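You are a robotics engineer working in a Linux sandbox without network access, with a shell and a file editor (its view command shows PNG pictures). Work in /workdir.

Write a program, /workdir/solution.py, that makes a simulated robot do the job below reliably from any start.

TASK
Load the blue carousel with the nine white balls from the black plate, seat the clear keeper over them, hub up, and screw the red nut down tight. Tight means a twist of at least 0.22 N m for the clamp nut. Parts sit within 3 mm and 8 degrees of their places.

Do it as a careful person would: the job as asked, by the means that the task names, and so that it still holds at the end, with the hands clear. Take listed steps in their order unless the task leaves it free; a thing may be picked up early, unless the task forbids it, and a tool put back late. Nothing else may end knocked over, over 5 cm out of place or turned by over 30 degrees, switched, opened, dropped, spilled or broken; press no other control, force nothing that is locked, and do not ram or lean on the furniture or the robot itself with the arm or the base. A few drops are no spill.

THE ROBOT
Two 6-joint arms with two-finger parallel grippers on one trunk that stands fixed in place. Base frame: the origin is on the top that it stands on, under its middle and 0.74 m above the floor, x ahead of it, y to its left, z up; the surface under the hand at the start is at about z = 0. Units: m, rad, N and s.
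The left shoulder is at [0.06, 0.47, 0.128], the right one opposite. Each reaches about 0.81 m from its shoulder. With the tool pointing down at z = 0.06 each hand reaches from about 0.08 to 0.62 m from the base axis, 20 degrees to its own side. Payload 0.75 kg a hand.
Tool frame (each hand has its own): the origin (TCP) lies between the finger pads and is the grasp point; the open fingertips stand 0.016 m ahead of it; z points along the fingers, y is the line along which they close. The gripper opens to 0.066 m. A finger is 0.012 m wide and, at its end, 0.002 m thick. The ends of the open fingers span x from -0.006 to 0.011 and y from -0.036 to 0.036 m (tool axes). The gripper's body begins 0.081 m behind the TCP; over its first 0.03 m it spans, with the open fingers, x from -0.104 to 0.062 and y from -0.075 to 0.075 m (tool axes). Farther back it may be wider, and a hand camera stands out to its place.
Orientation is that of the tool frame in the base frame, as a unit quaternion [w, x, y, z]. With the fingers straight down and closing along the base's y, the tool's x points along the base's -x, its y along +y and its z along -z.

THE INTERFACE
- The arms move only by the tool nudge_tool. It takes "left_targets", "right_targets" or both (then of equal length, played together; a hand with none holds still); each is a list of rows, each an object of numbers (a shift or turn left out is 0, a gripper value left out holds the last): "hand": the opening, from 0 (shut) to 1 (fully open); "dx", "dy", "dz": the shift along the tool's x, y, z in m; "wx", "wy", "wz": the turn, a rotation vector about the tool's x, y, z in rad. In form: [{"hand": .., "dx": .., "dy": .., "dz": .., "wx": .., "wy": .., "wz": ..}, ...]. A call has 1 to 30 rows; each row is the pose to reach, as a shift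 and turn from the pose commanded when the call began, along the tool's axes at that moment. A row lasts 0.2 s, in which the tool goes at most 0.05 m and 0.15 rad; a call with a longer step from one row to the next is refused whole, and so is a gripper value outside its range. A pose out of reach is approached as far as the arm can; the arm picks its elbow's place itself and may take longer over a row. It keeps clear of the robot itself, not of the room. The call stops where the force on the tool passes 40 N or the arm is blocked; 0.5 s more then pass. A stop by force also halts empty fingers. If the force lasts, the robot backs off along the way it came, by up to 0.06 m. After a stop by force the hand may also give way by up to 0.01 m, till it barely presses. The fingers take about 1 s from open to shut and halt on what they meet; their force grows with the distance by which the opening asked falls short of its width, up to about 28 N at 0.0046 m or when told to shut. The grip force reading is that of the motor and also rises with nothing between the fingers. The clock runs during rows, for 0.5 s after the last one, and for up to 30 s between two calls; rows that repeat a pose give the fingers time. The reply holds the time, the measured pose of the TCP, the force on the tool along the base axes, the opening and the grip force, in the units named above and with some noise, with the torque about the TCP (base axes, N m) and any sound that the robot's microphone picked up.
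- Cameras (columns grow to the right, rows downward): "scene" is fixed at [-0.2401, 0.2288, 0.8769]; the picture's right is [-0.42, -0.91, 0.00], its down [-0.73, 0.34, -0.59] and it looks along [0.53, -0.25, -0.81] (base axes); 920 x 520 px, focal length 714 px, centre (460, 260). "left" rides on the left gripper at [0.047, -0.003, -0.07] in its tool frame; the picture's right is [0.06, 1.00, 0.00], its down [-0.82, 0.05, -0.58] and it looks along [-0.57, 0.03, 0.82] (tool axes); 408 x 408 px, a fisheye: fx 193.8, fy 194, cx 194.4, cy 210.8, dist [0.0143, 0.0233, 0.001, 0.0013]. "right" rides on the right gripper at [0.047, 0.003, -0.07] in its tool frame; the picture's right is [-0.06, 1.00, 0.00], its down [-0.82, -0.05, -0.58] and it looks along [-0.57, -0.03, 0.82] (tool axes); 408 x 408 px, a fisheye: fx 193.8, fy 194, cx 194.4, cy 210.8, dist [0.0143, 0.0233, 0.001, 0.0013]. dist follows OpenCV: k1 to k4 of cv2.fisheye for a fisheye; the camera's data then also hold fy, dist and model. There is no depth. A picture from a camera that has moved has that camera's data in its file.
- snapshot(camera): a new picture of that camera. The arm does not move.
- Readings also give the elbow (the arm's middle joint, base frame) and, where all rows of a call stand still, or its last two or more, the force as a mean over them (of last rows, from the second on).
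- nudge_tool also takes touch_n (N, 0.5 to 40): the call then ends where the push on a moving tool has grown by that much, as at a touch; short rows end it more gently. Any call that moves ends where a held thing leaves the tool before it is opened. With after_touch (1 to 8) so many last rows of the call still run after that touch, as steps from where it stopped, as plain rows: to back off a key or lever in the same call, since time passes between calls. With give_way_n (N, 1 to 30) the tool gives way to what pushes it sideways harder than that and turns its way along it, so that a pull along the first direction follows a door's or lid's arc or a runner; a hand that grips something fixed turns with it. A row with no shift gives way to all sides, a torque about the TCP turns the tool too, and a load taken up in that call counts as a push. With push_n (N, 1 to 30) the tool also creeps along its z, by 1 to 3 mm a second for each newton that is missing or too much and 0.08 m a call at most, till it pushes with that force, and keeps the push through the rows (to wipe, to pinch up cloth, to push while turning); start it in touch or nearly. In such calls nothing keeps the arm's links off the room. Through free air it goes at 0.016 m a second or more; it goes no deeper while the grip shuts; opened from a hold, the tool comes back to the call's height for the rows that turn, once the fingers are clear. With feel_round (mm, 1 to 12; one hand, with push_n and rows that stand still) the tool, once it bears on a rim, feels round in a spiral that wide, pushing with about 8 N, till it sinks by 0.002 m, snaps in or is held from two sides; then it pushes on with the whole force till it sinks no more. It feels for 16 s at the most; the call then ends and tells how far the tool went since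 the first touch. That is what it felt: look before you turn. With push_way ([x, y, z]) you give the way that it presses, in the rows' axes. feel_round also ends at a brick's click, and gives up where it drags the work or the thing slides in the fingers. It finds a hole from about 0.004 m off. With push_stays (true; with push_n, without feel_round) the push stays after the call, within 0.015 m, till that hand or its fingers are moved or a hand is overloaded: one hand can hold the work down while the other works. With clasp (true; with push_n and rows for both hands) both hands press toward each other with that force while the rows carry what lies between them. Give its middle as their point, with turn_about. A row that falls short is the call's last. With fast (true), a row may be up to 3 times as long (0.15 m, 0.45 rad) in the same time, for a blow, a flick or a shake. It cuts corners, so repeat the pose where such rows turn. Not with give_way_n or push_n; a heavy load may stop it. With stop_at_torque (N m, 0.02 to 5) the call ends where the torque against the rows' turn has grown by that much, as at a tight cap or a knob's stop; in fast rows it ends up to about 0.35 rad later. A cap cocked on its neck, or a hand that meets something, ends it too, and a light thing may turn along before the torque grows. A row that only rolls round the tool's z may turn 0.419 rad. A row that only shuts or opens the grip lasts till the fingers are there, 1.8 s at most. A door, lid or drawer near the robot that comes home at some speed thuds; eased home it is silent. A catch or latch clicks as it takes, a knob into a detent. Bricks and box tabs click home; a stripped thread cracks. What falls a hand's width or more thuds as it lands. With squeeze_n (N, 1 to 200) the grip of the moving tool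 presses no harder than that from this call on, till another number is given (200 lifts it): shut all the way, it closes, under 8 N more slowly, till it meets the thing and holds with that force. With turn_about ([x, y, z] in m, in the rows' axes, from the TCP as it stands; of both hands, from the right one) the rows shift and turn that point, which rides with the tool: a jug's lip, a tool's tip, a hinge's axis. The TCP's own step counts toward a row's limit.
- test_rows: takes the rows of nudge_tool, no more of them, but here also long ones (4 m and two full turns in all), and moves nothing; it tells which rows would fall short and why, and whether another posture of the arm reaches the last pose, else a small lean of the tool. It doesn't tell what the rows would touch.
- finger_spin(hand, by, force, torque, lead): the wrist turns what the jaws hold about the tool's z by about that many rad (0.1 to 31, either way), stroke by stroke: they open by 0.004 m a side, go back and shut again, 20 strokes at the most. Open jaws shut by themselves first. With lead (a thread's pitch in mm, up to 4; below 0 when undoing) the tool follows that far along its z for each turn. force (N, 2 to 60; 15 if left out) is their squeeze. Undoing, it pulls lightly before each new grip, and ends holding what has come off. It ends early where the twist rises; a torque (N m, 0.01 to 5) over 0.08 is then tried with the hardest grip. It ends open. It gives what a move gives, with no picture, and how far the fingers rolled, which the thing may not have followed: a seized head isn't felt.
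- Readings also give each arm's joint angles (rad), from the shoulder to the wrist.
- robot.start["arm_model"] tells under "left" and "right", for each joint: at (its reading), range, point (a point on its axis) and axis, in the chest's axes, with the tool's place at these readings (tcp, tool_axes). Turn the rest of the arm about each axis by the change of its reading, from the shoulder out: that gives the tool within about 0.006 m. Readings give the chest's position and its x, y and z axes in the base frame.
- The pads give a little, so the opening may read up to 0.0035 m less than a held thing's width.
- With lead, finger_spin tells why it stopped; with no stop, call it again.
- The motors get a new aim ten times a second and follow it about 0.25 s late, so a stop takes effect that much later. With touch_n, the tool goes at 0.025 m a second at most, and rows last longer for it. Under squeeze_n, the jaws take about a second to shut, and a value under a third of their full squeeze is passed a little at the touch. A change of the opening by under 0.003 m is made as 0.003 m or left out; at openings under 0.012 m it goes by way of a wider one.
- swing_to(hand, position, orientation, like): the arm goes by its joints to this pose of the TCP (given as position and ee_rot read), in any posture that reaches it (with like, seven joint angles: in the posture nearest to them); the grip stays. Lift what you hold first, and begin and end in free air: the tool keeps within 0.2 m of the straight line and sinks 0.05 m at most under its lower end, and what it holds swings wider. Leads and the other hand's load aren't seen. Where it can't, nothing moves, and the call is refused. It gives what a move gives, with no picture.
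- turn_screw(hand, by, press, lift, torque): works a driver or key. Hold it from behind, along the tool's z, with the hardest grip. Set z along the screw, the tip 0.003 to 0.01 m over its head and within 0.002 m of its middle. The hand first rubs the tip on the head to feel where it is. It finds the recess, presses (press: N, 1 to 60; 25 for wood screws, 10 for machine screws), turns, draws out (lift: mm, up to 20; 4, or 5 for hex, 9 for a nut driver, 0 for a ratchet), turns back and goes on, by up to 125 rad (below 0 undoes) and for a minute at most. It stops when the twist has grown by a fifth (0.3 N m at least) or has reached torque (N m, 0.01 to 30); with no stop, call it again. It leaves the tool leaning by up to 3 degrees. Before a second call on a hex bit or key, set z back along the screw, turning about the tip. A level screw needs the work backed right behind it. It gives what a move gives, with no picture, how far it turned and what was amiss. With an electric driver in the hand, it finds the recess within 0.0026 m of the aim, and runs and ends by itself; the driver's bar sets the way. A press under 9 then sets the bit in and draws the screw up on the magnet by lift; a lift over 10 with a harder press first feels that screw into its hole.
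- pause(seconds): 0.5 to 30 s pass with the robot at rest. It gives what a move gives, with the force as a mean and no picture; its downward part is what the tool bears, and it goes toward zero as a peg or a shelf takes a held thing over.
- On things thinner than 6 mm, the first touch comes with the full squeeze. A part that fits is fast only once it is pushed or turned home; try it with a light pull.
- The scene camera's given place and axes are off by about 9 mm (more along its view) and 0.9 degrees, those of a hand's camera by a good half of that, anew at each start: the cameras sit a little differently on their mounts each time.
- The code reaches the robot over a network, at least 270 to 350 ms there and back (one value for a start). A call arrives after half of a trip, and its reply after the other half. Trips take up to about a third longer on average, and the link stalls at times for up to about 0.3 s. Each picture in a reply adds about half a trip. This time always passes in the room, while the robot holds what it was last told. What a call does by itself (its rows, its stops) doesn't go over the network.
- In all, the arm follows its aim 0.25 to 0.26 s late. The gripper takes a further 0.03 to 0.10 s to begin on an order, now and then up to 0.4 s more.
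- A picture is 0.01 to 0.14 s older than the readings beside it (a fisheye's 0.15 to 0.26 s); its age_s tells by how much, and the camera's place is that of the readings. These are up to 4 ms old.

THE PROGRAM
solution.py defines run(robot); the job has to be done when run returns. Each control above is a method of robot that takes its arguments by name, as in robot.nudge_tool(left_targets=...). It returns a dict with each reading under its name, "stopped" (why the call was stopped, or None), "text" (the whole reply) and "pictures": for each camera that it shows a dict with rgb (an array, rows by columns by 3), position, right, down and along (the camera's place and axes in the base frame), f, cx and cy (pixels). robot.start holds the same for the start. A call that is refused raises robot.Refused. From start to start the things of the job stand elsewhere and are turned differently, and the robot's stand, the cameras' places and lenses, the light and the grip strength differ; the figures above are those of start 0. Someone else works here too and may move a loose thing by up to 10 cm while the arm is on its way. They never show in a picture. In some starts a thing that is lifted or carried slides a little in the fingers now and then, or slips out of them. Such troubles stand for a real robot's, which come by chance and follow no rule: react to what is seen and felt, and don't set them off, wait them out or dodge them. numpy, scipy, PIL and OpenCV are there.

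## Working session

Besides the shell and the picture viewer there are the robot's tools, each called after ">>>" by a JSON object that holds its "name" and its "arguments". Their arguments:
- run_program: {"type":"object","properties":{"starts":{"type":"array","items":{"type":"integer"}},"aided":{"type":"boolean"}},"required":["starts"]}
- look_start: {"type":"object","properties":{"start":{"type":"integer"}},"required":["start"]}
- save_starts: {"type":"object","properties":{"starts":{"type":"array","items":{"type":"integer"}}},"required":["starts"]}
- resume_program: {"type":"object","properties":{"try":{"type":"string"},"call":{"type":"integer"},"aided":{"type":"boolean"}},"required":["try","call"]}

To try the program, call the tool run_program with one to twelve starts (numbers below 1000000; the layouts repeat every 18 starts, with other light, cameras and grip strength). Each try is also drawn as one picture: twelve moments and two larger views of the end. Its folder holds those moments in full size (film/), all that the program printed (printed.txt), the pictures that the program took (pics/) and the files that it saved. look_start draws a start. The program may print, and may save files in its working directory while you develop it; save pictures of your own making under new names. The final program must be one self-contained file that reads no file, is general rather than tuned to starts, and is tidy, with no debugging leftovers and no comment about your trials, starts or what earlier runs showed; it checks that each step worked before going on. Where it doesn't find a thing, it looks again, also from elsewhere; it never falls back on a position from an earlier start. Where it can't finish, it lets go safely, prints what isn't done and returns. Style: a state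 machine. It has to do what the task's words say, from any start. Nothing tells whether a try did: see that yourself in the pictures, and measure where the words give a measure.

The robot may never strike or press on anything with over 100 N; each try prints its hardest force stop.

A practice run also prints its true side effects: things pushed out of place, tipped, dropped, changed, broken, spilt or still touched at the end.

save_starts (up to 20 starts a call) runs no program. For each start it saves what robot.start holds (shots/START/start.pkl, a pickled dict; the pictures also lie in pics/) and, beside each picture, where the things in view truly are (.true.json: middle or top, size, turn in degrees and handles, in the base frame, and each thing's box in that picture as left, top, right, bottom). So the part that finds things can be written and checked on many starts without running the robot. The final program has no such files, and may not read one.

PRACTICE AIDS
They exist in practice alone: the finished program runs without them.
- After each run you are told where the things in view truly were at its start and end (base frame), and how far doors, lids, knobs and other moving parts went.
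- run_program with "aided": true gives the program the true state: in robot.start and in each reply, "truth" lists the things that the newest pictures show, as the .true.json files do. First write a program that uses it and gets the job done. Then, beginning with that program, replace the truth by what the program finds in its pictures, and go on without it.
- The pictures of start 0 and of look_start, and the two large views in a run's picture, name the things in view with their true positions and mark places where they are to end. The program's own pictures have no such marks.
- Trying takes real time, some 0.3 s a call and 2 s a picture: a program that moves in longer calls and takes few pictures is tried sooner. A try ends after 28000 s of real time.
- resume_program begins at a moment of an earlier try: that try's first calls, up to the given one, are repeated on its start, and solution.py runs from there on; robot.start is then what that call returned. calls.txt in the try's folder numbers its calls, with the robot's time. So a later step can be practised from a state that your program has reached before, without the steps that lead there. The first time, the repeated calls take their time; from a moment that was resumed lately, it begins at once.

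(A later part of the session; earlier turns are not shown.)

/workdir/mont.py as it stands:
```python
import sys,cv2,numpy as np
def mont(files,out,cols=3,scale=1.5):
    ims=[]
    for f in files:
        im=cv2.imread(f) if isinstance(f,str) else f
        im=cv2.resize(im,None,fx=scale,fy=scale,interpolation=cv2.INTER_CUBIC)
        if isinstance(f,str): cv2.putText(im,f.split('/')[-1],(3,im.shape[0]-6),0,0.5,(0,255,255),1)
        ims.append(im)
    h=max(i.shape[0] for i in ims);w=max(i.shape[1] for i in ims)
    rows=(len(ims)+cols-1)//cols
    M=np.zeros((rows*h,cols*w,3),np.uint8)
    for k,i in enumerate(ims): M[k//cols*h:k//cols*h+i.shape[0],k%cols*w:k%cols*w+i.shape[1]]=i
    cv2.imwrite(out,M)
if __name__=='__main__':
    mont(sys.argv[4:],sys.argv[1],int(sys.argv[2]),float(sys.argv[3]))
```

View /workdir/pics/a.png

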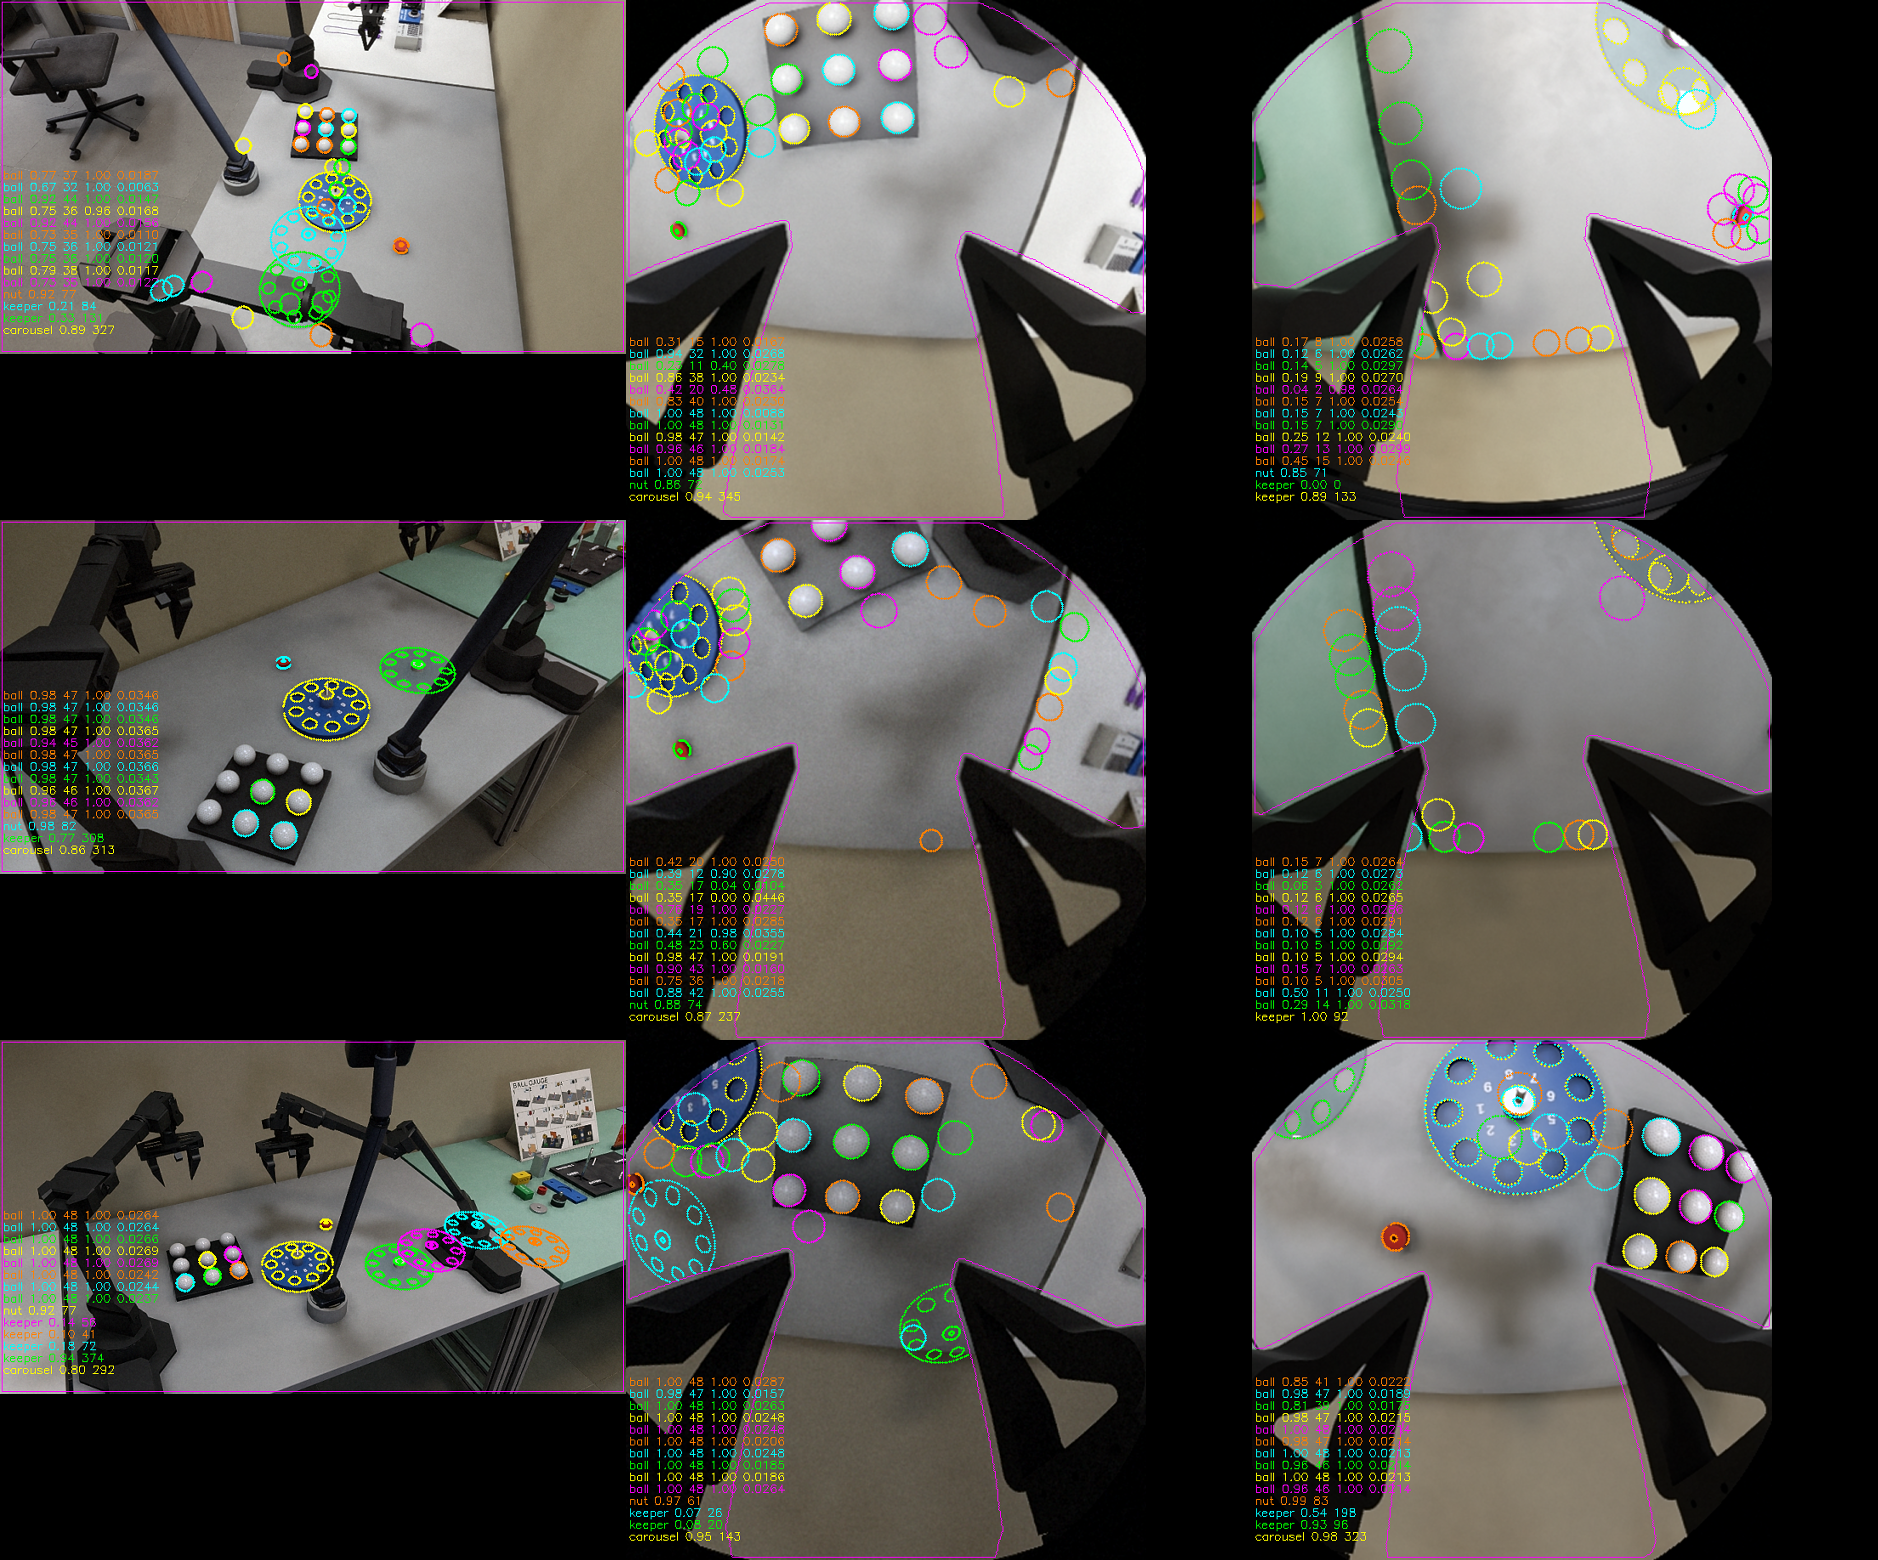

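```bash
cd /workdir && ls && cat src/a_base.py && cat build.py && cat dev_src.py
```

```text
build.py
cams.pkl
carfits.pkl
carfits2.pkl
dev_src.py
geo1.py
geo2.py
geo3.py
geo4.py
geo5.py
geo6.py
geo7.py
kin.py
ld.py
lib.py
mont.py
pics
probe_head.py
runs
shots
solution.py
src
start0
t1.py
tools.py
vx.py
"""Load the carousel with nine balls, seat the keeper over them and screw the nut tight.

Each arm first calibrates its joints and its hand camera on its own fingers and on the
carousel. From then on every part is located by fitting its outline to a fresh picture.
The job itself is the state machine in class Job.
"""
import cv2
import numpy as np
from scipy import ndimage
from scipy.optimize import least_squares
from scipy.spatial.transform import Rotation
import dev  #DEV

# Sizes of the parts in metres. A part's frame has its origin under its middle, z up.
BALL_R = 0.02135
SEAT_Z = 0.031                       # middle of a ball that sits in a pocket
CAROUSEL_R, DECK_Z, POCKET_R = 0.097, 0.016, 0.0152
BOSS_R, BOSS_Z, STUD_Z = 0.015, 0.0468, 0.082
KEEPER_R, SHEET_Z, HOLE_R = 0.093, 0.004, 0.015
HUB_R, HUB_Z, BORE_R = 0.016, 0.018, 0.0043
NUT_R, NUT_Z, COLLAR_Z = 0.017, 0.017, 0.005
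SECTOR = 2 * np.pi / 9
RING = 0.072 * np.array([[np.cos(k * SECTOR), np.sin(k * SECTOR), 0.0] for k in range(9)])
TABLE = (-0.12, 0.70, -0.62, 0.62)   # x and y limits of the area that is searched
FULL_OPENING = 0.066
UP = np.array([0.0, 0.0, 1.0])


# ---------------------------------------------------------------- geometry

def unit(v):
    return v / np.maximum(np.linalg.norm(v, axis=-1, keepdims=True), 1e-12)


def rotation(vector):
    return cv2.Rodrigues(np.asarray(vector, float))[0]


def rotation_vector(R):
    return Rotation.from_matrix(R).as_rotvec()


def nearest_rotation(M):
    u, _, vt = np.linalg.svd(M)
    return u @ vt


def wrap(angle, period=2 * np.pi):
    return (angle + period / 2) % period - period / 2


def flat_distance(a, b):
    return np.linalg.norm((np.asarray(a) - b)[..., :2], axis=-1)


class Pose:
    """A rigid placement; pose @ x maps another pose or an array of points."""

    def __init__(self, p, R=np.eye(3)):
        self.p, self.R = np.array(p, float), np.array(R, float)

    @classmethod
    def upright(cls, p, yaw=0.0, lean=(0.0, 0.0)):
        return cls(p, rotation([lean[0], lean[1], 0.0]) @ rotation(yaw * UP))

    def __matmul__(self, other):
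        if isinstance(other, Pose):
            return Pose(self.R @ other.p + self.p, self.R @ other.R)
        return np.asarray(other) @ self.R.T + self.p

    def inverse(self):
        return Pose(-self.R.T @ self.p, self.R.T)

    def shifted(self, shift):
        return Pose(self.p + shift, self.R)

    @property
    def lean(self):
        """The horizontal rotation vector that tips the vertical onto this pose's z."""
        axis = np.cross(UP, self.R[:, 2])
        return unit(axis)[:2] * np.arctan2(np.linalg.norm(axis), self.R[2, 2])

    @property
    def tilt(self):
        return float(np.linalg.norm(self.lean))

    @property
    def yaw(self):
        level = rotation(np.r_[-self.lean, 0.0]) @ self.R
        return float(np.arctan2(level[1, 0], level[0, 0]))


FLIP = Pose(np.zeros(3), np.diag([-1.0, 1.0, -1.0]))   # from an upright frame to the tool's


def tool_down(p, yaw=0.0, lean=(0.0, 0.0)):
    return Pose.upright(p, yaw, lean) @ FLIP
import sys,glob,re
def build(extra=None,final=False,out='solution.py',parts=None):
    files=sorted(glob.glob('src/*.py')) if parts is None else [f for f in sorted(glob.glob('src/*.py')) if f[4] in parts]
    s=''.join(open(f).read() for f in files)
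    if final: s=''.join(l for l in s.splitlines(True) if not l.rstrip().endswith('#DEV'))
    else: s=s.replace('import dev  #DEV\n',open('dev_src.py').read())
    if extra: s+='\n\n'+open(extra).read()
    open(out,'w').write(s);compile(s,out,'exec')
if __name__=='__main__':
    a=sys.argv[1:]
    if a==['final']: build(final=True)
    else: build(a[0] if a else None); build(out='lib.py')
class dev:
    import pickle as _pk, os as _os
    lines=[];data=[];shown=[];last=None;views=0;keep=True
    @classmethod
    def log(c,*a):
        with np.printoptions(precision=4,suppress=True,linewidth=200):
            s=' '.join(f'{x:.4f}' if isinstance(x,float) else str(x) for x in a)
        c.lines.append(s)
    @classmethod
    def note(c,**k): c.data.append(k)
    @classmethod
    def show(c,view,pose,outline,text):
        rows=outline(pose.inverse()@view.pose.p);px=view.pixels(pose@rows[:,:3])
        if not hasattr(view,'marks'): view.marks=[]
        view.marks.append((px[view.sees(px)].astype(np.float32),text))
    @classmethod
    def view(c,view,picture,name,**k):
        if not hasattr(view,'marks'): view.marks=[]
        view.number=c.views;c.views+=1
        pic=dict(picture);pic['rgb']=cv2.imencode('.png',pic['rgb'])[1]
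        c.data.append(dict(kind='view',n=view.number,name=name,pic=pic,pose=(view.pose.p,view.pose.R),marks=view.marks,usable=cv2.imencode('.png',view.usable.astype(np.uint8))[1],**k))
        c.log('   view',view.number,name)
    @classmethod
    def save(c):
        open('log.txt','w').write('\n'.join(c.lines)+'\n');c._pk.dump(c.data,open('log.pkl','wb'))
```

```bash
cd /workdir && cat src/b_view.py && cat src/c_parts.py
```

```text
# ---------------------------------------------------------------- pictures

def camera_pose(picture):
    axes = np.array([picture["right"], picture["down"], picture["along"]], float).T
    return Pose(picture["position"], nearest_rotation(axes))


def sample(image, pixels):
    """Interpolate an image at an array of (column, row) places; zero outside it."""
    flat = np.nan_to_num(pixels, nan=-9.0).reshape(-1, 2).astype(np.float32)
    padded = np.resize(flat, (len(flat) // 512 + 1, 512, 2))
    values = cv2.remap(image, padded[..., 0], padded[..., 1], cv2.INTER_LINEAR)
    values = values.reshape((-1,) + image.shape[2:])[:len(flat)]
    return values.reshape(pixels.shape[:-1] + image.shape[2:])


class View:
    """A picture with its lens, its camera's pose and a mask of the usable pixels."""

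    def __init__(self, picture, pose=None, balance=np.ones(3)):
        self.image = (picture["rgb"] * balance).astype(np.float32)
        self.pose = pose or camera_pose(picture)
        self.focal = np.array([picture["f"], picture.get("fy", picture["f"])])
        self.centre = np.array([picture["cx"], picture["cy"]])
        self.distortion = picture.get("dist")
        self.usable = np.zeros(self.image.shape[:2], np.float32)
        self.usable[2:-2, 2:-2] = 1
        if self.distortion is not None:
            rows, columns = np.indices(self.usable.shape)
            off_axis = np.hypot(columns - self.centre[0], rows - self.centre[1])
            self.usable[off_axis > 1.16 * self.focal[0]] = 0

    def pixels(self, points):
        local = (points - self.pose.p) @ self.pose.R
        if self.distortion is None:
            return local[..., :2] / np.maximum(local[..., 2:], 1e-3) * self.focal + self.centre
        radius = np.hypot(local[..., 0], local[..., 1]) + 1e-12
        angle = np.arctan2(radius, local[..., 2])
        bent = angle * np.polyval(np.r_[self.distortion[::-1], 1.0], angle ** 2)
        return local[..., :2] * (bent / radius)[..., None] * self.focal + self.centre

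    def sees(self, pixels):
        return sample(self.usable, pixels) > 0.99

    def hide(self, polygon):
        """Mask the pixels that a polygon in space covers."""
        steps = np.linspace(0, 1, 12, endpoint=False)[:, None, None]
        dense = polygon + steps * (np.roll(polygon, -1, 0) - polygon)
        corners = self.pixels(dense.transpose(1, 0, 2).reshape(-1, 3)).round().astype(np.int32)
        cv2.fillPoly(self.usable, [corners], 0)
        cv2.polylines(self.usable, [corners], True, 0, 4)

    def excess(self, channel, other):
        """How much one colour channel exceeds another, from -1 to 1."""
        a, b = self.image[..., channel], self.image[..., other]
        return (a - b) / (a + b + 25)

    def from_above(self, image, height, step):
        """A level grid over the table, an image's values on it, and where those are valid."""
        x, y = np.meshgrid(np.arange(*TABLE[:2], step), np.arange(*TABLE[2:], step), indexing="ij")
        grid = np.stack([x, y, np.full_like(x, height)], -1)
        pixels = self.pixels(grid)
        steep = flat_distance(grid, self.pose.p) < 2.2 * (self.pose.p[2] - height)
        return grid, sample(image, pixels), self.sees(pixels) & steep

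    def edges(self, pixels, normals, reach, change):
        """The strongest edge across each pixel: its offset along the normal and its strength.

        A row of change is the way in which the colour changes along the normal, or zero.
        """
        offsets = np.arange(-reach - 1, reach + 1.01, 0.5)
        lines = pixels[:, None] + offsets[None, :, None] * normals[:, None]
        sideways = normals[:, None, ::-1] * [-1, 1]
        profile = sum(sample(self.image, lines + k * sideways) for k in (-1, 0, 1)) / 3
        slope = profile[:, 2:] - profile[:, :-2]
        size = np.linalg.norm(slope, axis=2)
        signed = np.einsum("nsc,nc->ns", slope, change)
        strength = np.where(change.any(1)[:, None], np.clip(2 * signed, 0, size), size)
        clear = self.sees(lines)
        strength *= clear[:, 2:] & clear[:, :-2]
        offsets = offsets[1:-1]
        best = np.argmax((strength * (1 - 0.4 * (offsets / reach) ** 2))[:, 1:-1], 1) + 1
        before, peak, after = (strength[np.arange(len(best)), best + k] for k in (-1, 0, 1))
        between = 0.5 * (before - after) / np.minimum(before - 2 * peak + after, -1e-6)
        is_peak = (peak >= before) & (peak >= after)
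        return offsets[best] + 0.5 * np.clip(between, -1, 1), peak * is_peak


def colour_balance(picture):
    """Channel gains that make the grey table top neutral in this camera's pictures."""
    view = View(picture)
    _, colours, valid = view.from_above(view.image, 0.0, 0.01)
    colours = colours[valid]
    pale = colours[colours.min(1) > 0.72 * colours.max(1)]
    if len(pale) < 50:
        return np.ones(3)
    grey = np.median(pale[pale.sum(1) >= np.percentile(pale.sum(1), 40)], 0)
    return grey.mean() / np.maximum(grey, 1)


# ---------------------------------------------------------------- outlines and their fit
# An outline has one row per point: place, outward direction, tangent, colour change outward.

ANY = np.zeros(3)
DARKER = -unit(np.ones(3))
LESS_BLUE = unit(np.array([1.0, 0.3, -0.6]))
LESS_TEAL = unit(np.array([1.0, -0.35, -0.35]))
LESS_RED = unit(np.array([-0.7, 0.5, 0.5]))


def circle(centre, radius, count, change=ANY, axis=UP):
    first = unit(np.cross(axis, [0.6, 0.8, 0.0] if abs(axis[2]) > 0.5 else UP))
    angles = np.arange(count)[:, None] * 2 * np.pi / count
    outward = np.cos(angles) * first + np.sin(angles) * np.cross(axis, first)
    return np.hstack([centre + radius * outward, outward, np.cross(axis, outward),
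                      np.tile(change, (count, 1))])


def wall(eye, centre, radius, low, high, count, change=ANY, hole=False):
    """The silhouette of an upright cylinder or bore: its lower edge where its wall shows."""
    rows = circle(centre + high * UP, radius, count, change)
    facing = np.sum(rows[:, 3:6] * (eye - rows[:, :3]), 1) > 0
    rows[facing != hole, 2] += low - high
    return rows


def sphere(eye, centre, count, change=ANY):
    distance = max(np.linalg.norm(eye - centre), 1.5 * BALL_R)
    axis = unit(eye - centre)
    radius = BALL_R * np.sqrt(1 - (BALL_R / distance) ** 2)
    return circle(centre + axis * BALL_R ** 2 / distance, radius, count, change, axis)


def unhidden(rows, eye, blockers):
    """The rows that are not behind any of the blocking spheres (centre, radius)."""
    for centre, radius in blockers:
        sight = rows[:, :3] - eye
        length = np.linalg.norm(sight, axis=1)
        along = sight @ (centre - eye) / length
        miss = np.sum((centre - eye) ** 2) - along ** 2
        rows = rows[(miss > radius ** 2) | (along > length - 0.002)]
    return rows


def edge_evidence(view, pose, outline, reach):
    """For the visible outline points: place, pixel, normal, offset and strength of the edge."""
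    rows = outline(pose.inverse() @ view.pose.p)
    rows = rows[view.sees(view.pixels(pose @ rows[:, :3]))]
    points = pose @ rows[:, :3]
    pixels = view.pixels(points)
    normals = unit(view.pixels(points + 1e-4 * rows[:, 6:9] @ pose.R.T) - pixels)[:, ::-1] * [1, -1]
    outward = view.pixels(points + 1e-4 * rows[:, 3:6] @ pose.R.T) - pixels
    normals *= np.where(np.sum(normals * outward, 1) < 0, -1, 1)[:, None]
    if not len(rows):
        return points, pixels, normals, np.zeros(0), np.zeros(0)
    return (points, pixels, normals) + view.edges(pixels, normals, reach, rows[:, 9:])


def support(view, pose, outline, within=0.9):
    """The share of the visible outline that lies on edges, and the number of such points."""
    *_, offsets, strengths = edge_evidence(view, pose, outline, 3.5)
    hits = int(np.sum((np.abs(offsets) < within) & (strengths > 4)))
    return hits / max(len(offsets), 1), hits


def fit(view, pose, outline, reaches, spread, expected=None):
    """Move a pose until its outline lies on the picture's edges.

    spread tells how far the pose may plausibly be from the expected one: turns about the
    base's axes, then shifts along them.
    """
    expected = expected or pose
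    stiffness = 1 / np.asarray(spread, float) ** 2
    for reach in reaches:
        points, pixels, normals, offsets, strengths = edge_evidence(view, pose, outline, reach)
        if np.sum(strengths > 3) < 6:
            break
        pull = np.stack([np.sum((view.pixels(points + 1e-5 * axis) - pixels) * normals, 1)
                         for axis in np.eye(3)], 1) / 1e-5
        slope = np.hstack([np.cross(points - pose.p, pull), pull])
        drift = np.r_[rotation_vector(pose.R @ expected.R.T), pose.p - expected.p]
        trust = np.clip((strengths - 3) / 12, 0, 1)
        step = np.zeros(6)
        for scale in np.geomspace(reach, max(0.35, reach / 7), 5):
            weights = trust / (1 + ((slope @ step - offsets) / scale) ** 2)
            step = np.linalg.solve(slope.T @ (slope * weights[:, None]) + np.diag(stiffness),
                                   slope.T @ (weights * offsets) - stiffness * drift)
        pose = Pose(pose.p + step[3:], rotation(step[:3]) @ pose.R)
    return pose


def peaks(score, floor, separation, count):
    """Index pairs of the highest local maxima of a score map."""
    found = np.argwhere((score >= ndimage.maximum_filter(score, separation)) & (score > floor))
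    return [tuple(at) for at in found[np.argsort(-score[tuple(found.T)])][:count]]


def disc_candidates(view, image, height, inner, outer, floor, step, ignore=None):
    """Places where an image is higher on one level ring (least, most radius) than on another."""
    grid, values, valid = view.from_above(image, height, step)
    if ignore is not None:
        valid &= sample(ignore.astype(np.float32), view.pixels(grid)) < 0.5
    span = np.arange(-int(outer[1] / step), int(outer[1] / step) + 1) * step
    radii = np.hypot(*np.meshgrid(span, span))
    score = 0
    for (least, most), sign in ((inner, 1), (outer, -1)):
        kernel = ((radii >= least) & (radii <= most)).astype(np.float32)
        total, seen = (cv2.filter2D(layer.astype(np.float32), -1, kernel / kernel.sum(),
                                    borderType=cv2.BORDER_CONSTANT)
                       for layer in (values * valid, valid))
        score = score + np.where(seen > 0.2, sign * total / (seen + 0.1), -1)
    return [grid[at] - height * UP for at in peaks(score, floor, int(inner[1] / step), 4)]


# ---------------------------------------------------------------- the parts

def carousel_rim(eye):
    return wall(eye, np.zeros(3), CAROUSEL_R, 0.0, DECK_Z, 120, LESS_BLUE)


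def carousel_outline(filled, blockers=(), covered=False):
    """The carousel with balls in the filled pockets; covered leaves out the boss."""
    balls = [seat + SEAT_Z * UP for seat in RING[filled]]
    blockers = list(blockers) + [(ball, 1.06 * BALL_R) for ball in balls]
    blockers.append((0.036 * UP, 1.2 * BOSS_R))

    def outline(eye):
        rows = [carousel_rim(eye)] + [sphere(eye, ball, 32, DARKER) for ball in balls]
        rows += [circle(seat + DECK_Z * UP, POCKET_R, 24) for seat in RING[~filled]]
        if not covered:
            rows.append(circle(BOSS_Z * UP, BOSS_R, 32))
        return unhidden(np.vstack(rows), eye, blockers)
    return outline


def keeper_rim(eye):
    return wall(eye, np.zeros(3), KEEPER_R, 0.0, SHEET_Z, 120, LESS_TEAL)


def keeper_holes(eye):
    return np.vstack([wall(eye, seat, HOLE_R, 0.0, SHEET_Z, 24, -LESS_TEAL, hole=True)
                      for seat in RING])


def keeper_hub(eye):
    return np.vstack([circle(HUB_Z * UP, HUB_R, 48), circle(HUB_Z * UP, BORE_R, 16)])


def keeper_outline(eye):
    sheet = np.vstack([keeper_rim(eye), keeper_holes(eye)])
    return np.vstack([unhidden(sheet, eye, [(0.01 * UP, 1.2 * HUB_R)]), keeper_hub(eye)])


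def nut_outline(eye):
    return np.vstack([wall(eye, np.zeros(3), NUT_R, COLLAR_Z, NUT_Z, 64, LESS_RED),
                      circle(NUT_Z * UP, BORE_R, 20)])


def ball_outline(eye):
    return sphere(eye, np.zeros(3), 48)


def standing(tilt, height):
    """The spread for fit of a thing that stands level, anywhere on the table."""
    return [tilt, tilt, 1.0, 0.1, 0.1, height]


def whiteness(view, centres):
    """For balls at these places: the share of white on them, and the share that is in view."""
    shares = []
    for centre in centres:
        rim = sphere(view.pose.p, centre, 16)[:, :3]
        pixels = view.pixels(np.vstack([centre + k * (rim - centre) for k in (0.3, 0.55, 0.8)]))
        seen = view.sees(pixels)
        colours = sample(view.image, pixels)[seen]
        white = (colours.min(1) > 60) & (colours[:, 2] < 1.3 * colours[:, 0]) \
            & (colours[:, 0] < 1.6 * colours[:, 2])
        shares.append((np.sum(white) / max(len(white), 1), np.mean(seen)))
    return np.array(shares).T


def best_turn(pose, merit):
    """The pose, turned about its own z within one sector, for which merit is highest."""
    turns = np.linspace(-SECTOR / 2, SECTOR / 2, 20, endpoint=False)
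    return max((pose @ Pose.upright(np.zeros(3), turn) for turn in turns), key=merit)


def pocket_states(view, pose, known):
    """Which pockets hold a ball; pockets that are out of sight keep their known state."""
    white, seen = whiteness(view, pose @ (RING + SEAT_Z * UP))
    return np.where(seen > 0.4, white > 0.8, known)


def find_carousel(view, spread, near=None, filled=np.zeros(9, bool), blockers=(), covered=False):
    """The carousel's pose and which pockets hold a ball, or None. The numbering of near is kept."""
    def outline_at(pose, states):
        local = [(pose.inverse() @ centre, radius) for centre, radius in blockers]
        return carousel_outline(states, local, covered)

    def refine(pose, reaches):
        level = Pose.upright(pose.p * [1, 1, 0], pose.yaw)
        for reach in reaches:
            states = pocket_states(view, pose, filled)
            pose = fit(view, pose, outline_at(pose, states), [reach], spread, level)
        share, hits = support(view, pose, outline_at(pose, states))
        dev.show(view, pose, outline_at(pose, states), f"carousel {share:.2f} {hits}")  #DEV
        return (share if hits > 60 else 0), pose, states

    def pockets_match(pose):
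        return support(view, pose, outline_at(pose, pocket_states(view, pose, filled)), 2.0)[0]

    results = [refine(near, (6, 4, 3, 2, 1.5))] if near else []
    if not results or results[0][0] < 0.6:
        blue = np.clip(view.excess(2, 0), 0, 0.25)
        for place in disc_candidates(view, blue, DECK_Z, (0.0, 0.092), (0.102, 0.12), 0.05, 0.004)[:2]:
            pose = Pose.upright(place, near.yaw if near else 0.0)
            pose = fit(view, pose, carousel_rim, (14, 9, 6, 3), np.minimum(spread, [0.05] * 2 + [1] * 4))
            results.append(refine(best_turn(pose, pockets_match), (6, 4, 3, 2, 1.5)))
    share, pose, states = max(results, key=lambda result: result[0], default=(0, None, None))
    return (pose, states) if share > 0.5 else None


def find_keeper(view, spread, near=None):
    """The pose of the keeper where it lies on the table, or None."""
    def refine(pose):
        level = Pose.upright(pose.p * [1, 1, 0], pose.yaw)
        pose = fit(view, pose, keeper_outline, (6, 4, 3, 2, 1.5), spread, level)
        share, hits = support(view, pose, keeper_outline, 1.2)
        dev.show(view, pose, keeper_outline, f"keeper {share:.2f} {hits}")  #DEV
        return (share if hits > 60 else 0), pose

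    results = [refine(near)] if near else []
    if not results or results[0][0] < 0.6:
        teal = np.clip(view.excess(1, 0), -0.02, 0.08)
        other = (view.excess(2, 1) > 0.09) | (view.image.max(2) < 45)
        for place in disc_candidates(view, teal, SHEET_Z, (0.02, 0.09), (0.097, 0.115), 0.008, 0.004, other):
            pose = fit(view, Pose(place), keeper_rim, (12, 8, 5, 3), spread)
            results.append(refine(best_turn(pose, lambda at: support(view, at, keeper_holes, 2.0)[0])))
    share, pose = max(results, key=lambda result: result[0], default=(0, None))
    return pose if share > 0.5 else None


def redness(view):
    return np.clip(np.minimum(view.excess(0, 1), view.excess(0, 2)), 0, 0.25)


def find_nut(view, spread, height=0.0):
    """The pose of the nut where it stands at about this height, or None."""
    for place in disc_candidates(view, redness(view), height + NUT_Z - 0.003,
                                 (0.0, 0.017), (0.024, 0.034), 0.08, 0.002):
        pose = fit(view, Pose(place + height * UP), nut_outline, (8, 5, 3, 2, 1.5), spread)
        share, hits = support(view, pose, nut_outline, 1.2)
        dev.show(view, pose, nut_outline, f"nut {share:.2f} {hits}")  #DEV
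        if share > 0.5 and hits > 20:
            return pose
    return None


def fit_ball(view, centre, spread):
    """The middle of the white ball that is near this place, or None."""
    size = view.focal[0] * BALL_R / np.linalg.norm(centre - view.pose.p)
    reaches = np.maximum([0.3 * size, 0.18 * size, 0.1 * size, 0, 0], 1.5)
    pose = fit(view, Pose(centre), ball_outline, reaches, [1e-3] * 3 + list(spread))
    share, hits = support(view, pose, ball_outline)
    white, seen = whiteness(view, [pose.p])[:, 0]
    dev.show(view, pose, ball_outline, f"ball {share:.2f} {hits} {white:.2f} {pose.p[2]:.4f}")  #DEV
    return pose.p if share > 0.6 and hits >= 20 and white > 0.85 else None


def find_balls(view, slack):
    """The middles of the balls in view; slack is the doubt about their height."""
    white = cv2.GaussianBlur(view.image.min(2), (0, 0), 0.8)
    grid, level, valid = view.from_above(white, SEAT_Z - 0.004, 0.003)
    valid &= level > 70
    centres = grid[valid]
    sight = unit(centres - view.pose.p)
    first = unit(np.cross(sight, [0.6, 0.8, 0.0]))
    pixels = view.pixels(centres)
    across, along = (view.pixels(centres + BALL_R * way) - pixels for way in (first, np.cross(sight, first)))
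    angles = np.arange(16)[:, None, None] * np.pi / 8
    spokes = np.cos(angles) * across + np.sin(angles) * along
    inside, outside = sample(white, pixels + 0.75 * spokes), sample(white, pixels + 1.25 * spokes)
    contrast = np.clip((inside - outside) / (inside + outside + 20), -0.2, 0.2)
    score = np.zeros(valid.shape)
    score[valid] = np.mean(contrast * view.sees(pixels + 1.25 * spokes), 0)
    balls = []
    for at in peaks(ndimage.uniform_filter(score, 2), 0.03, 9, 30):
        ball = fit_ball(view, grid[at], (0.05, 0.05, 0.03))
        plausible = ball is not None and BALL_R - slack < ball[2] < DECK_Z + BALL_R + slack
        if plausible and all(flat_distance(ball, other) > BALL_R for other in balls):
            balls.append(ball)
    return balls


# ---------------------------------------------------------------- the fingers, in the tool's frame

FINGER_EDGES = 1e-3 * np.array([[[-23.8, 6.2, -45.0], [-2.8, 0.3, 12.7]],     # inner
                                [[0.7, 0.0, 15.75], [5.6, 0.0, 15.75]],       # tip
                                [[8.7, 3.1, 12.9], [15.2, 17.8, -20.0]]])     # outer
FINGER_SHADE = 1e-3 * np.array([[-33, 7, -68], [-1.7, 0, 16], [8.1, 0, 16], [8.1, 2, 16],
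                                [19, 26, -38], [28, 30, -46], [28, 70, -52], [28, 200, -70],
                                [-60, 200, -95], [-60, 7, -95]])


def finger_outline(opening):
    rows = []
    for side in ([1, 1, 1], [1, -1, 1]):
        for (start, end), count, outward in zip(FINGER_EDGES, (24, 5, 20),
                                                ([0, -1, 0], [0, -1, 0], [1, 0, 0])):
            places = np.linspace(start, end, count) + [0, opening / 2, 0]
            rest = np.r_[np.multiply(outward, side), unit(end - start) * side, -DARKER]
            rows.append(np.hstack([places * side, np.tile(rest, (count, 1))]))
    rows = np.vstack(rows)
    return lambda eye: rows


def find_mount(picture, nominal, opening):
    """The hand camera's pose in the tool's frame, from the fingers in its picture, or None."""
    view, outline = View(picture, nominal), finger_outline(opening)
    rows = outline(None)
    shifts = 0.003 * (np.indices((11, 11, 11)).reshape(3, -1).T - 5)
    grey = np.log(cv2.GaussianBlur(view.image.mean(2), (0, 0), 1.5) + 20)
    beside, within = (sample(grey, view.pixels(rows[:, :3] + k * rows[:, 3:6] + shifts[:, None]))
                      for k in (0.0015, -0.0015))
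    start = Pose(shifts[np.argmax(np.sum(np.clip(beside - within, 0, 1), 1))])
    fingers = fit(view, start, outline, (8, 5, 3, 2, 1.5), [0.008] * 3 + [0.05] * 3)
    share = support(view, fingers, outline)[0]
    dev.show(view, fingers, outline, f"fingers {share:.2f}")  #DEV
    return fingers.inverse() @ nominal if share > 0.75 else None
```

```bash
cd /workdir && cat tools.py kin.py t1.py && cat solution.py | head -150
```

```text
import pickle,cv2,numpy as np,glob,json
from mont import mont
np.set_printoptions(precision=4,suppress=True,linewidth=200)
def overlay(rgb,marks,s=2,usable=None,only=None):
    im=cv2.resize(np.ascontiguousarray(rgb[:,:,::-1]).astype(np.uint8),None,fx=s,fy=s,interpolation=cv2.INTER_CUBIC)
    if usable is not None:
        cs=cv2.findContours(cv2.resize((usable>0.5).astype(np.uint8),im.shape[1::-1]),cv2.RETR_LIST,cv2.CHAIN_APPROX_NONE)[0];cv2.drawContours(im,cs,-1,(255,0,255),1)
    cols=[(0,255,255),(0,255,0),(255,255,0),(0,128,255),(255,0,255)]
    k=0
    for px,t in marks:
        if only and not t.startswith(only): continue
        for u in px: cv2.circle(im,tuple(((u+.5)*s).astype(int).tolist()),1,cols[k%5],-1)
        if k<14: cv2.putText(im,t,(3,im.shape[0]-24-14*k),0,0.45,cols[k%5],1)
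        k+=1
    return im
def data(run): return pickle.load(open(f'runs/{run}/log.pkl','rb'))
def views(run): return {d['n']:d for d in data(run) if d.get('kind')=='view'}
def pic(d):
    p=dict(d['pic']);p['rgb']=cv2.imdecode(p['rgb'],1);return p
def mkview(d):
    import lib
    v=lib.View(pic(d),lib.Pose(*d['pose']),d.get('balance',np.ones(3)));v.usable=cv2.imdecode(d['usable'],0).astype(np.float32);v.marks=[];return v
def sheet(run,ns,s=1.5,cols=3,marks=True,out='pics/a.png'):
    V=views(run);ims=[]
    for n in ns:
        d=V[n];rgb=pic(d)['rgb'];sc=s if rgb.shape[1]<500 else s*408/920
        im=overlay(rgb,d['marks'] if marks else [],sc);cv2.putText(im,f"{n} {d['name']}",(3,im.shape[0]-6),0,0.5,(255,255,255),1);ims.append(im)
    mont(ims,out,cols,1)
if __name__=='__main__':
    import sys
    sheet(sys.argv[1],[int(x) for x in sys.argv[4:]],float(sys.argv[2]),int(sys.argv[3]))
from vx import *
J=[0,1,3,4,5,6]
class Chain:
    def __init__(s,start,side):
        m=start['arm_model'][side];o=np.array([0,0,0.128])
        s.q0=np.array(m['at'])[J];s.pt=np.array(m['point'])[J]+o;s.ax=unit(np.array(m['axis'])[J]);s.tcp=np.array(m['tcp'])+o
        u,_,vt=np.linalg.svd(np.array(m['tool_axes']).T);s.R0=u@vt;s.rng=np.array(m['range'])[J]
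    def fk(s,q,jac=False):
        R=np.eye(3);t=np.zeros(3);ax=[];pt=[]
        for a,p,d in zip(s.ax,s.pt,q-s.q0):
            ax.append(R@a);pt.append(R@p+t)
            Q=rv(a*d);t=t+R@(p-Q@p);R=R@Q
        p=R@s.tcp+t
        if jac:
            ax=np.array(ax);return p,R@s.R0,np.hstack([np.cross(ax,p-np.array(pt)),ax]).T
        return p,R@s.R0
    def ik(s,p,R,q):
        q=np.array(q,float)
        for _ in range(30):
            pp,RR,Jm=s.fk(q,True);e=np.r_[p-pp,Rot.from_matrix(R@RR.T).as_rotvec()]
            if np.abs(e).max()<1e-7:break
            q+=np.linalg.solve(Jm.T@Jm+1e-7*np.eye(6),Jm.T@e)
        return q
from tools import *; from lib import *; import time,sys
ims=[]
for i in range(18):
    s=pickle.load(open(f'shots/{i}/start.pkl','rb'));T={t['name']:np.array(t['centre']) for t in json.load(open(f'shots/{i}/pics/000_scene.true.json'))['things']}
    for cam in ('scene','left','right'):
        p=s['pictures'][cam];t0=time.time();b=colour_balance(p);v=View(p,None,b);sp=standing(0.03,0.015) if cam=='scene' else standing(0.08,0.02);m=''
        if cam!='scene':
            q=s[cam+'_ee_rot'];tool=Pose(s[cam+'_position'],Rotation.from_quat(q,scalar_first=True).as_matrix());nom=tool.inverse()@camera_pose(p)
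            mt=find_mount(p,nom,s[cam+'_gripper_width']);m='nomount' if mt is None else ((mt.p-nom.p)*1000).round(1)
            if mt: v.pose=tool@mt
            for sd in (1,-1): v.hide((v.pose@(mt or nom).inverse())@((FINGER_SHADE+[0,0.033,0])*[1,sd,1]))
        c=find_carousel(v,sp);k=find_keeper(v,sp);n=find_nut(v,sp);B=find_balls(v,0.04)
        f=lambda x,name:'   -   ' if x is None else f'{flat_distance(x.p,T[name])*1000:7.1f}'
        print(i,cam,b.round(2),f(c and c[0],'scan carousel'),f(k,'ball keeper'),f(n,'clamp nut'),len(B),m,round(time.time()-t0,1))
        if i in (1,4,14): ims.append(overlay(v.image.clip(0,255),v.marks,1.5 if cam!='scene' else 0.8,v.usable))
mont(ims,'pics/a.png',3,0.85)
import numpy as np, cv2
from scipy.spatial.transform import Rotation as Rot
def rv(w): return cv2.Rodrigues(np.asarray(w,float))[0]
def unit(v): return v/np.linalg.norm(v,axis=-1,keepdims=True)
def R_of(q): return Rot.from_quat([q[1],q[2],q[3],q[0]]).as_matrix()
J=[0,1,3,4,5,6]
class Chain:
    def __init__(s,start,side):
        m=start['arm_model'][side];o=np.array([0,0,0.128])
        s.q0=np.array(m['at'])[J];s.pt=np.array(m['point'])[J]+o;s.ax=unit(np.array(m['axis'])[J]);s.tcp=np.array(m['tcp'])+o
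        u,_,vt=np.linalg.svd(np.array(m['tool_axes']).T);s.R0=u@vt;s.rng=np.array(m['range'])[J]
    def fk(s,q,jac=False):
        R=np.eye(3);t=np.zeros(3);ax=[];pt=[]
        for a,p,d in zip(s.ax,s.pt,q-s.q0):
            ax.append(R@a);pt.append(R@p+t)
            Q=rv(a*d);t=t+R@(p-Q@p);R=R@Q
        p=R@s.tcp+t
        if jac:
            ax=np.array(ax);return p,R@s.R0,np.hstack([np.cross(ax,p-np.array(pt)),ax]).T
        return p,R@s.R0
    def ik(s,p,R,q):
        q=np.array(q,float)
        for _ in range(30):
            pp,RR,Jm=s.fk(q,True);e=np.r_[p-pp,Rot.from_matrix(R@RR.T).as_rotvec()]
            if np.abs(e).max()<1e-7:break
            q+=np.linalg.solve(Jm.T@Jm+1e-7*np.eye(6),Jm.T@e)
        return q
import pickle
np.set_printoptions(linewidth=200,suppress=True,precision=1)
DOWN=np.diag([-1.,1,-1])
def down(yaw): return rv([0,0,yaw])@DOWN
def lg(R): return Rot.from_matrix(R).as_rotvec()
LOG=[]
class Arm:
    def __init__(s,robot,side):
        s.r=robot;s.side=side;s.ch=Chain(robot.start,side);s.read(robot.start);s.cmd=s.q.copy()
        s.lag={1:np.array([-3,-12,-5,-5,-4,-4])/1000,-1:np.array([3,8,16,5,4,4])/1000}
    def read(s,o):
        s.o=o;s.p=np.array(o[s.side+'_position']);s.R=R_of(o[s.side+'_ee_rot'])
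        s.q=s.ch.ik(s.p,s.R,np.array(o[s.side+'_joint angles'])[J])
    def swing(s,p,R):
        x,y,z,w=Rot.from_matrix(R).as_quat()
        o=s.r.swing_to(hand=s.side,position=list(map(float,p)),orientation=[w,x,y,z],like=s.o[s.side+'_joint angles'])
        s.read(o);s.cmd=s.ch.ik(p,R,s.q);print('swing lag',(s.q-s.cmd)*1000,o['time_s'],o['stopped'],o['text'][-80:].replace('\n','|'))
    def play(s,qs):
        p0,R0=s.ch.fk(s.cmd);rows=[]
        for q in qs:
            p,R=s.ch.fk(q);rows.append(dict(zip(('dx','dy','dz','wx','wy','wz'),map(float,np.r_[R0.T@(p-p0),lg(R0.T@R)]))))
        o=s.r.nudge_tool(**{s.side+'_targets':rows});s.cmd=qs[-1].copy();s.read(o)
        LOG.append((s.side,qs,s.q,o))
    def step(s,p,R,relax,hold=2):
        qt=s.ch.ik(p,R,s.q);e=qt-s.q;thr=np.array([.3,.3,.4,1.5,1.5,3])/1000
        d=np.sign(e)*(np.abs(e)>thr);mid=(s.lag[1]+s.lag[-1])/2
        lag=np.where(d>0,s.lag[1],np.where(d<0,s.lag[-1],mid))
        n=int(np.ceil(np.linalg.norm(p-s.p)/0.012))+1
        qs=[s.q+e*(d!=0)*np.sin(np.pi/2*(i+1)/n)**2-lag for i in range(n)]
        qs+=[qs[-1]]*hold
        if relax: qs.append(qs[-1]+lag-mid)
        q0=s.q;push=qs[n-1];s.play(qs)
        obs=s.q-push
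        for k in (1,-1): s.lag[k]=np.where(d==k,obs,s.lag[k])
        print('  want',e*1000,'left',(qt-s.q)*1000,'mm',(s.p-p)*1000,'| +',s.lag[1]*1000,'-',s.lag[-1]*1000)
def run(robot):
    a=Arm(robot,'right');rng=np.random.default_rng(0)
    c=np.array([0.235,-0.02,0.13])
    a.swing(c+[0,0,0.03],down(0));a.swing(c,down(0));a.swing(c+[0.002,0,0],down(0))
    for j in range(6):
        q0=a.cmd.copy();e=np.eye(6)[j]
        out=[]
        for k in (10,20,30,35,40,35,30,25,20,15,10,5,0,-5,-10):
            a.play([q0+e*k/1000*(0.5 if j in(0,) else 1)]*2);out.append(((a.q-q0)[j]*1000,(a.q-a.cmd)[j]*1000))
        a.play([q0]*2)
        print('joint',j,'q',np.array(out)[:,0],'\n      lag',np.array(out)[:,1])
    for relax in (False,True):
        print('relax',relax)
        for t in range(6):
            p=c+rng.uniform(-1,1,3)*(0.02 if t%3==0 else 0.003)
            print(' target',(p-a.p)*1000)
            for i in range(4):
                a.step(p,down(0),relax)
                if np.linalg.norm(a.p-p)<0.0004:break
            o=robot.pause(seconds=2);a.read(o);print('  after pause',(a.p-p)*1000)
    pickle.dump(LOG,open('log.pkl','wb'))
    print('.\n'*1000)
```

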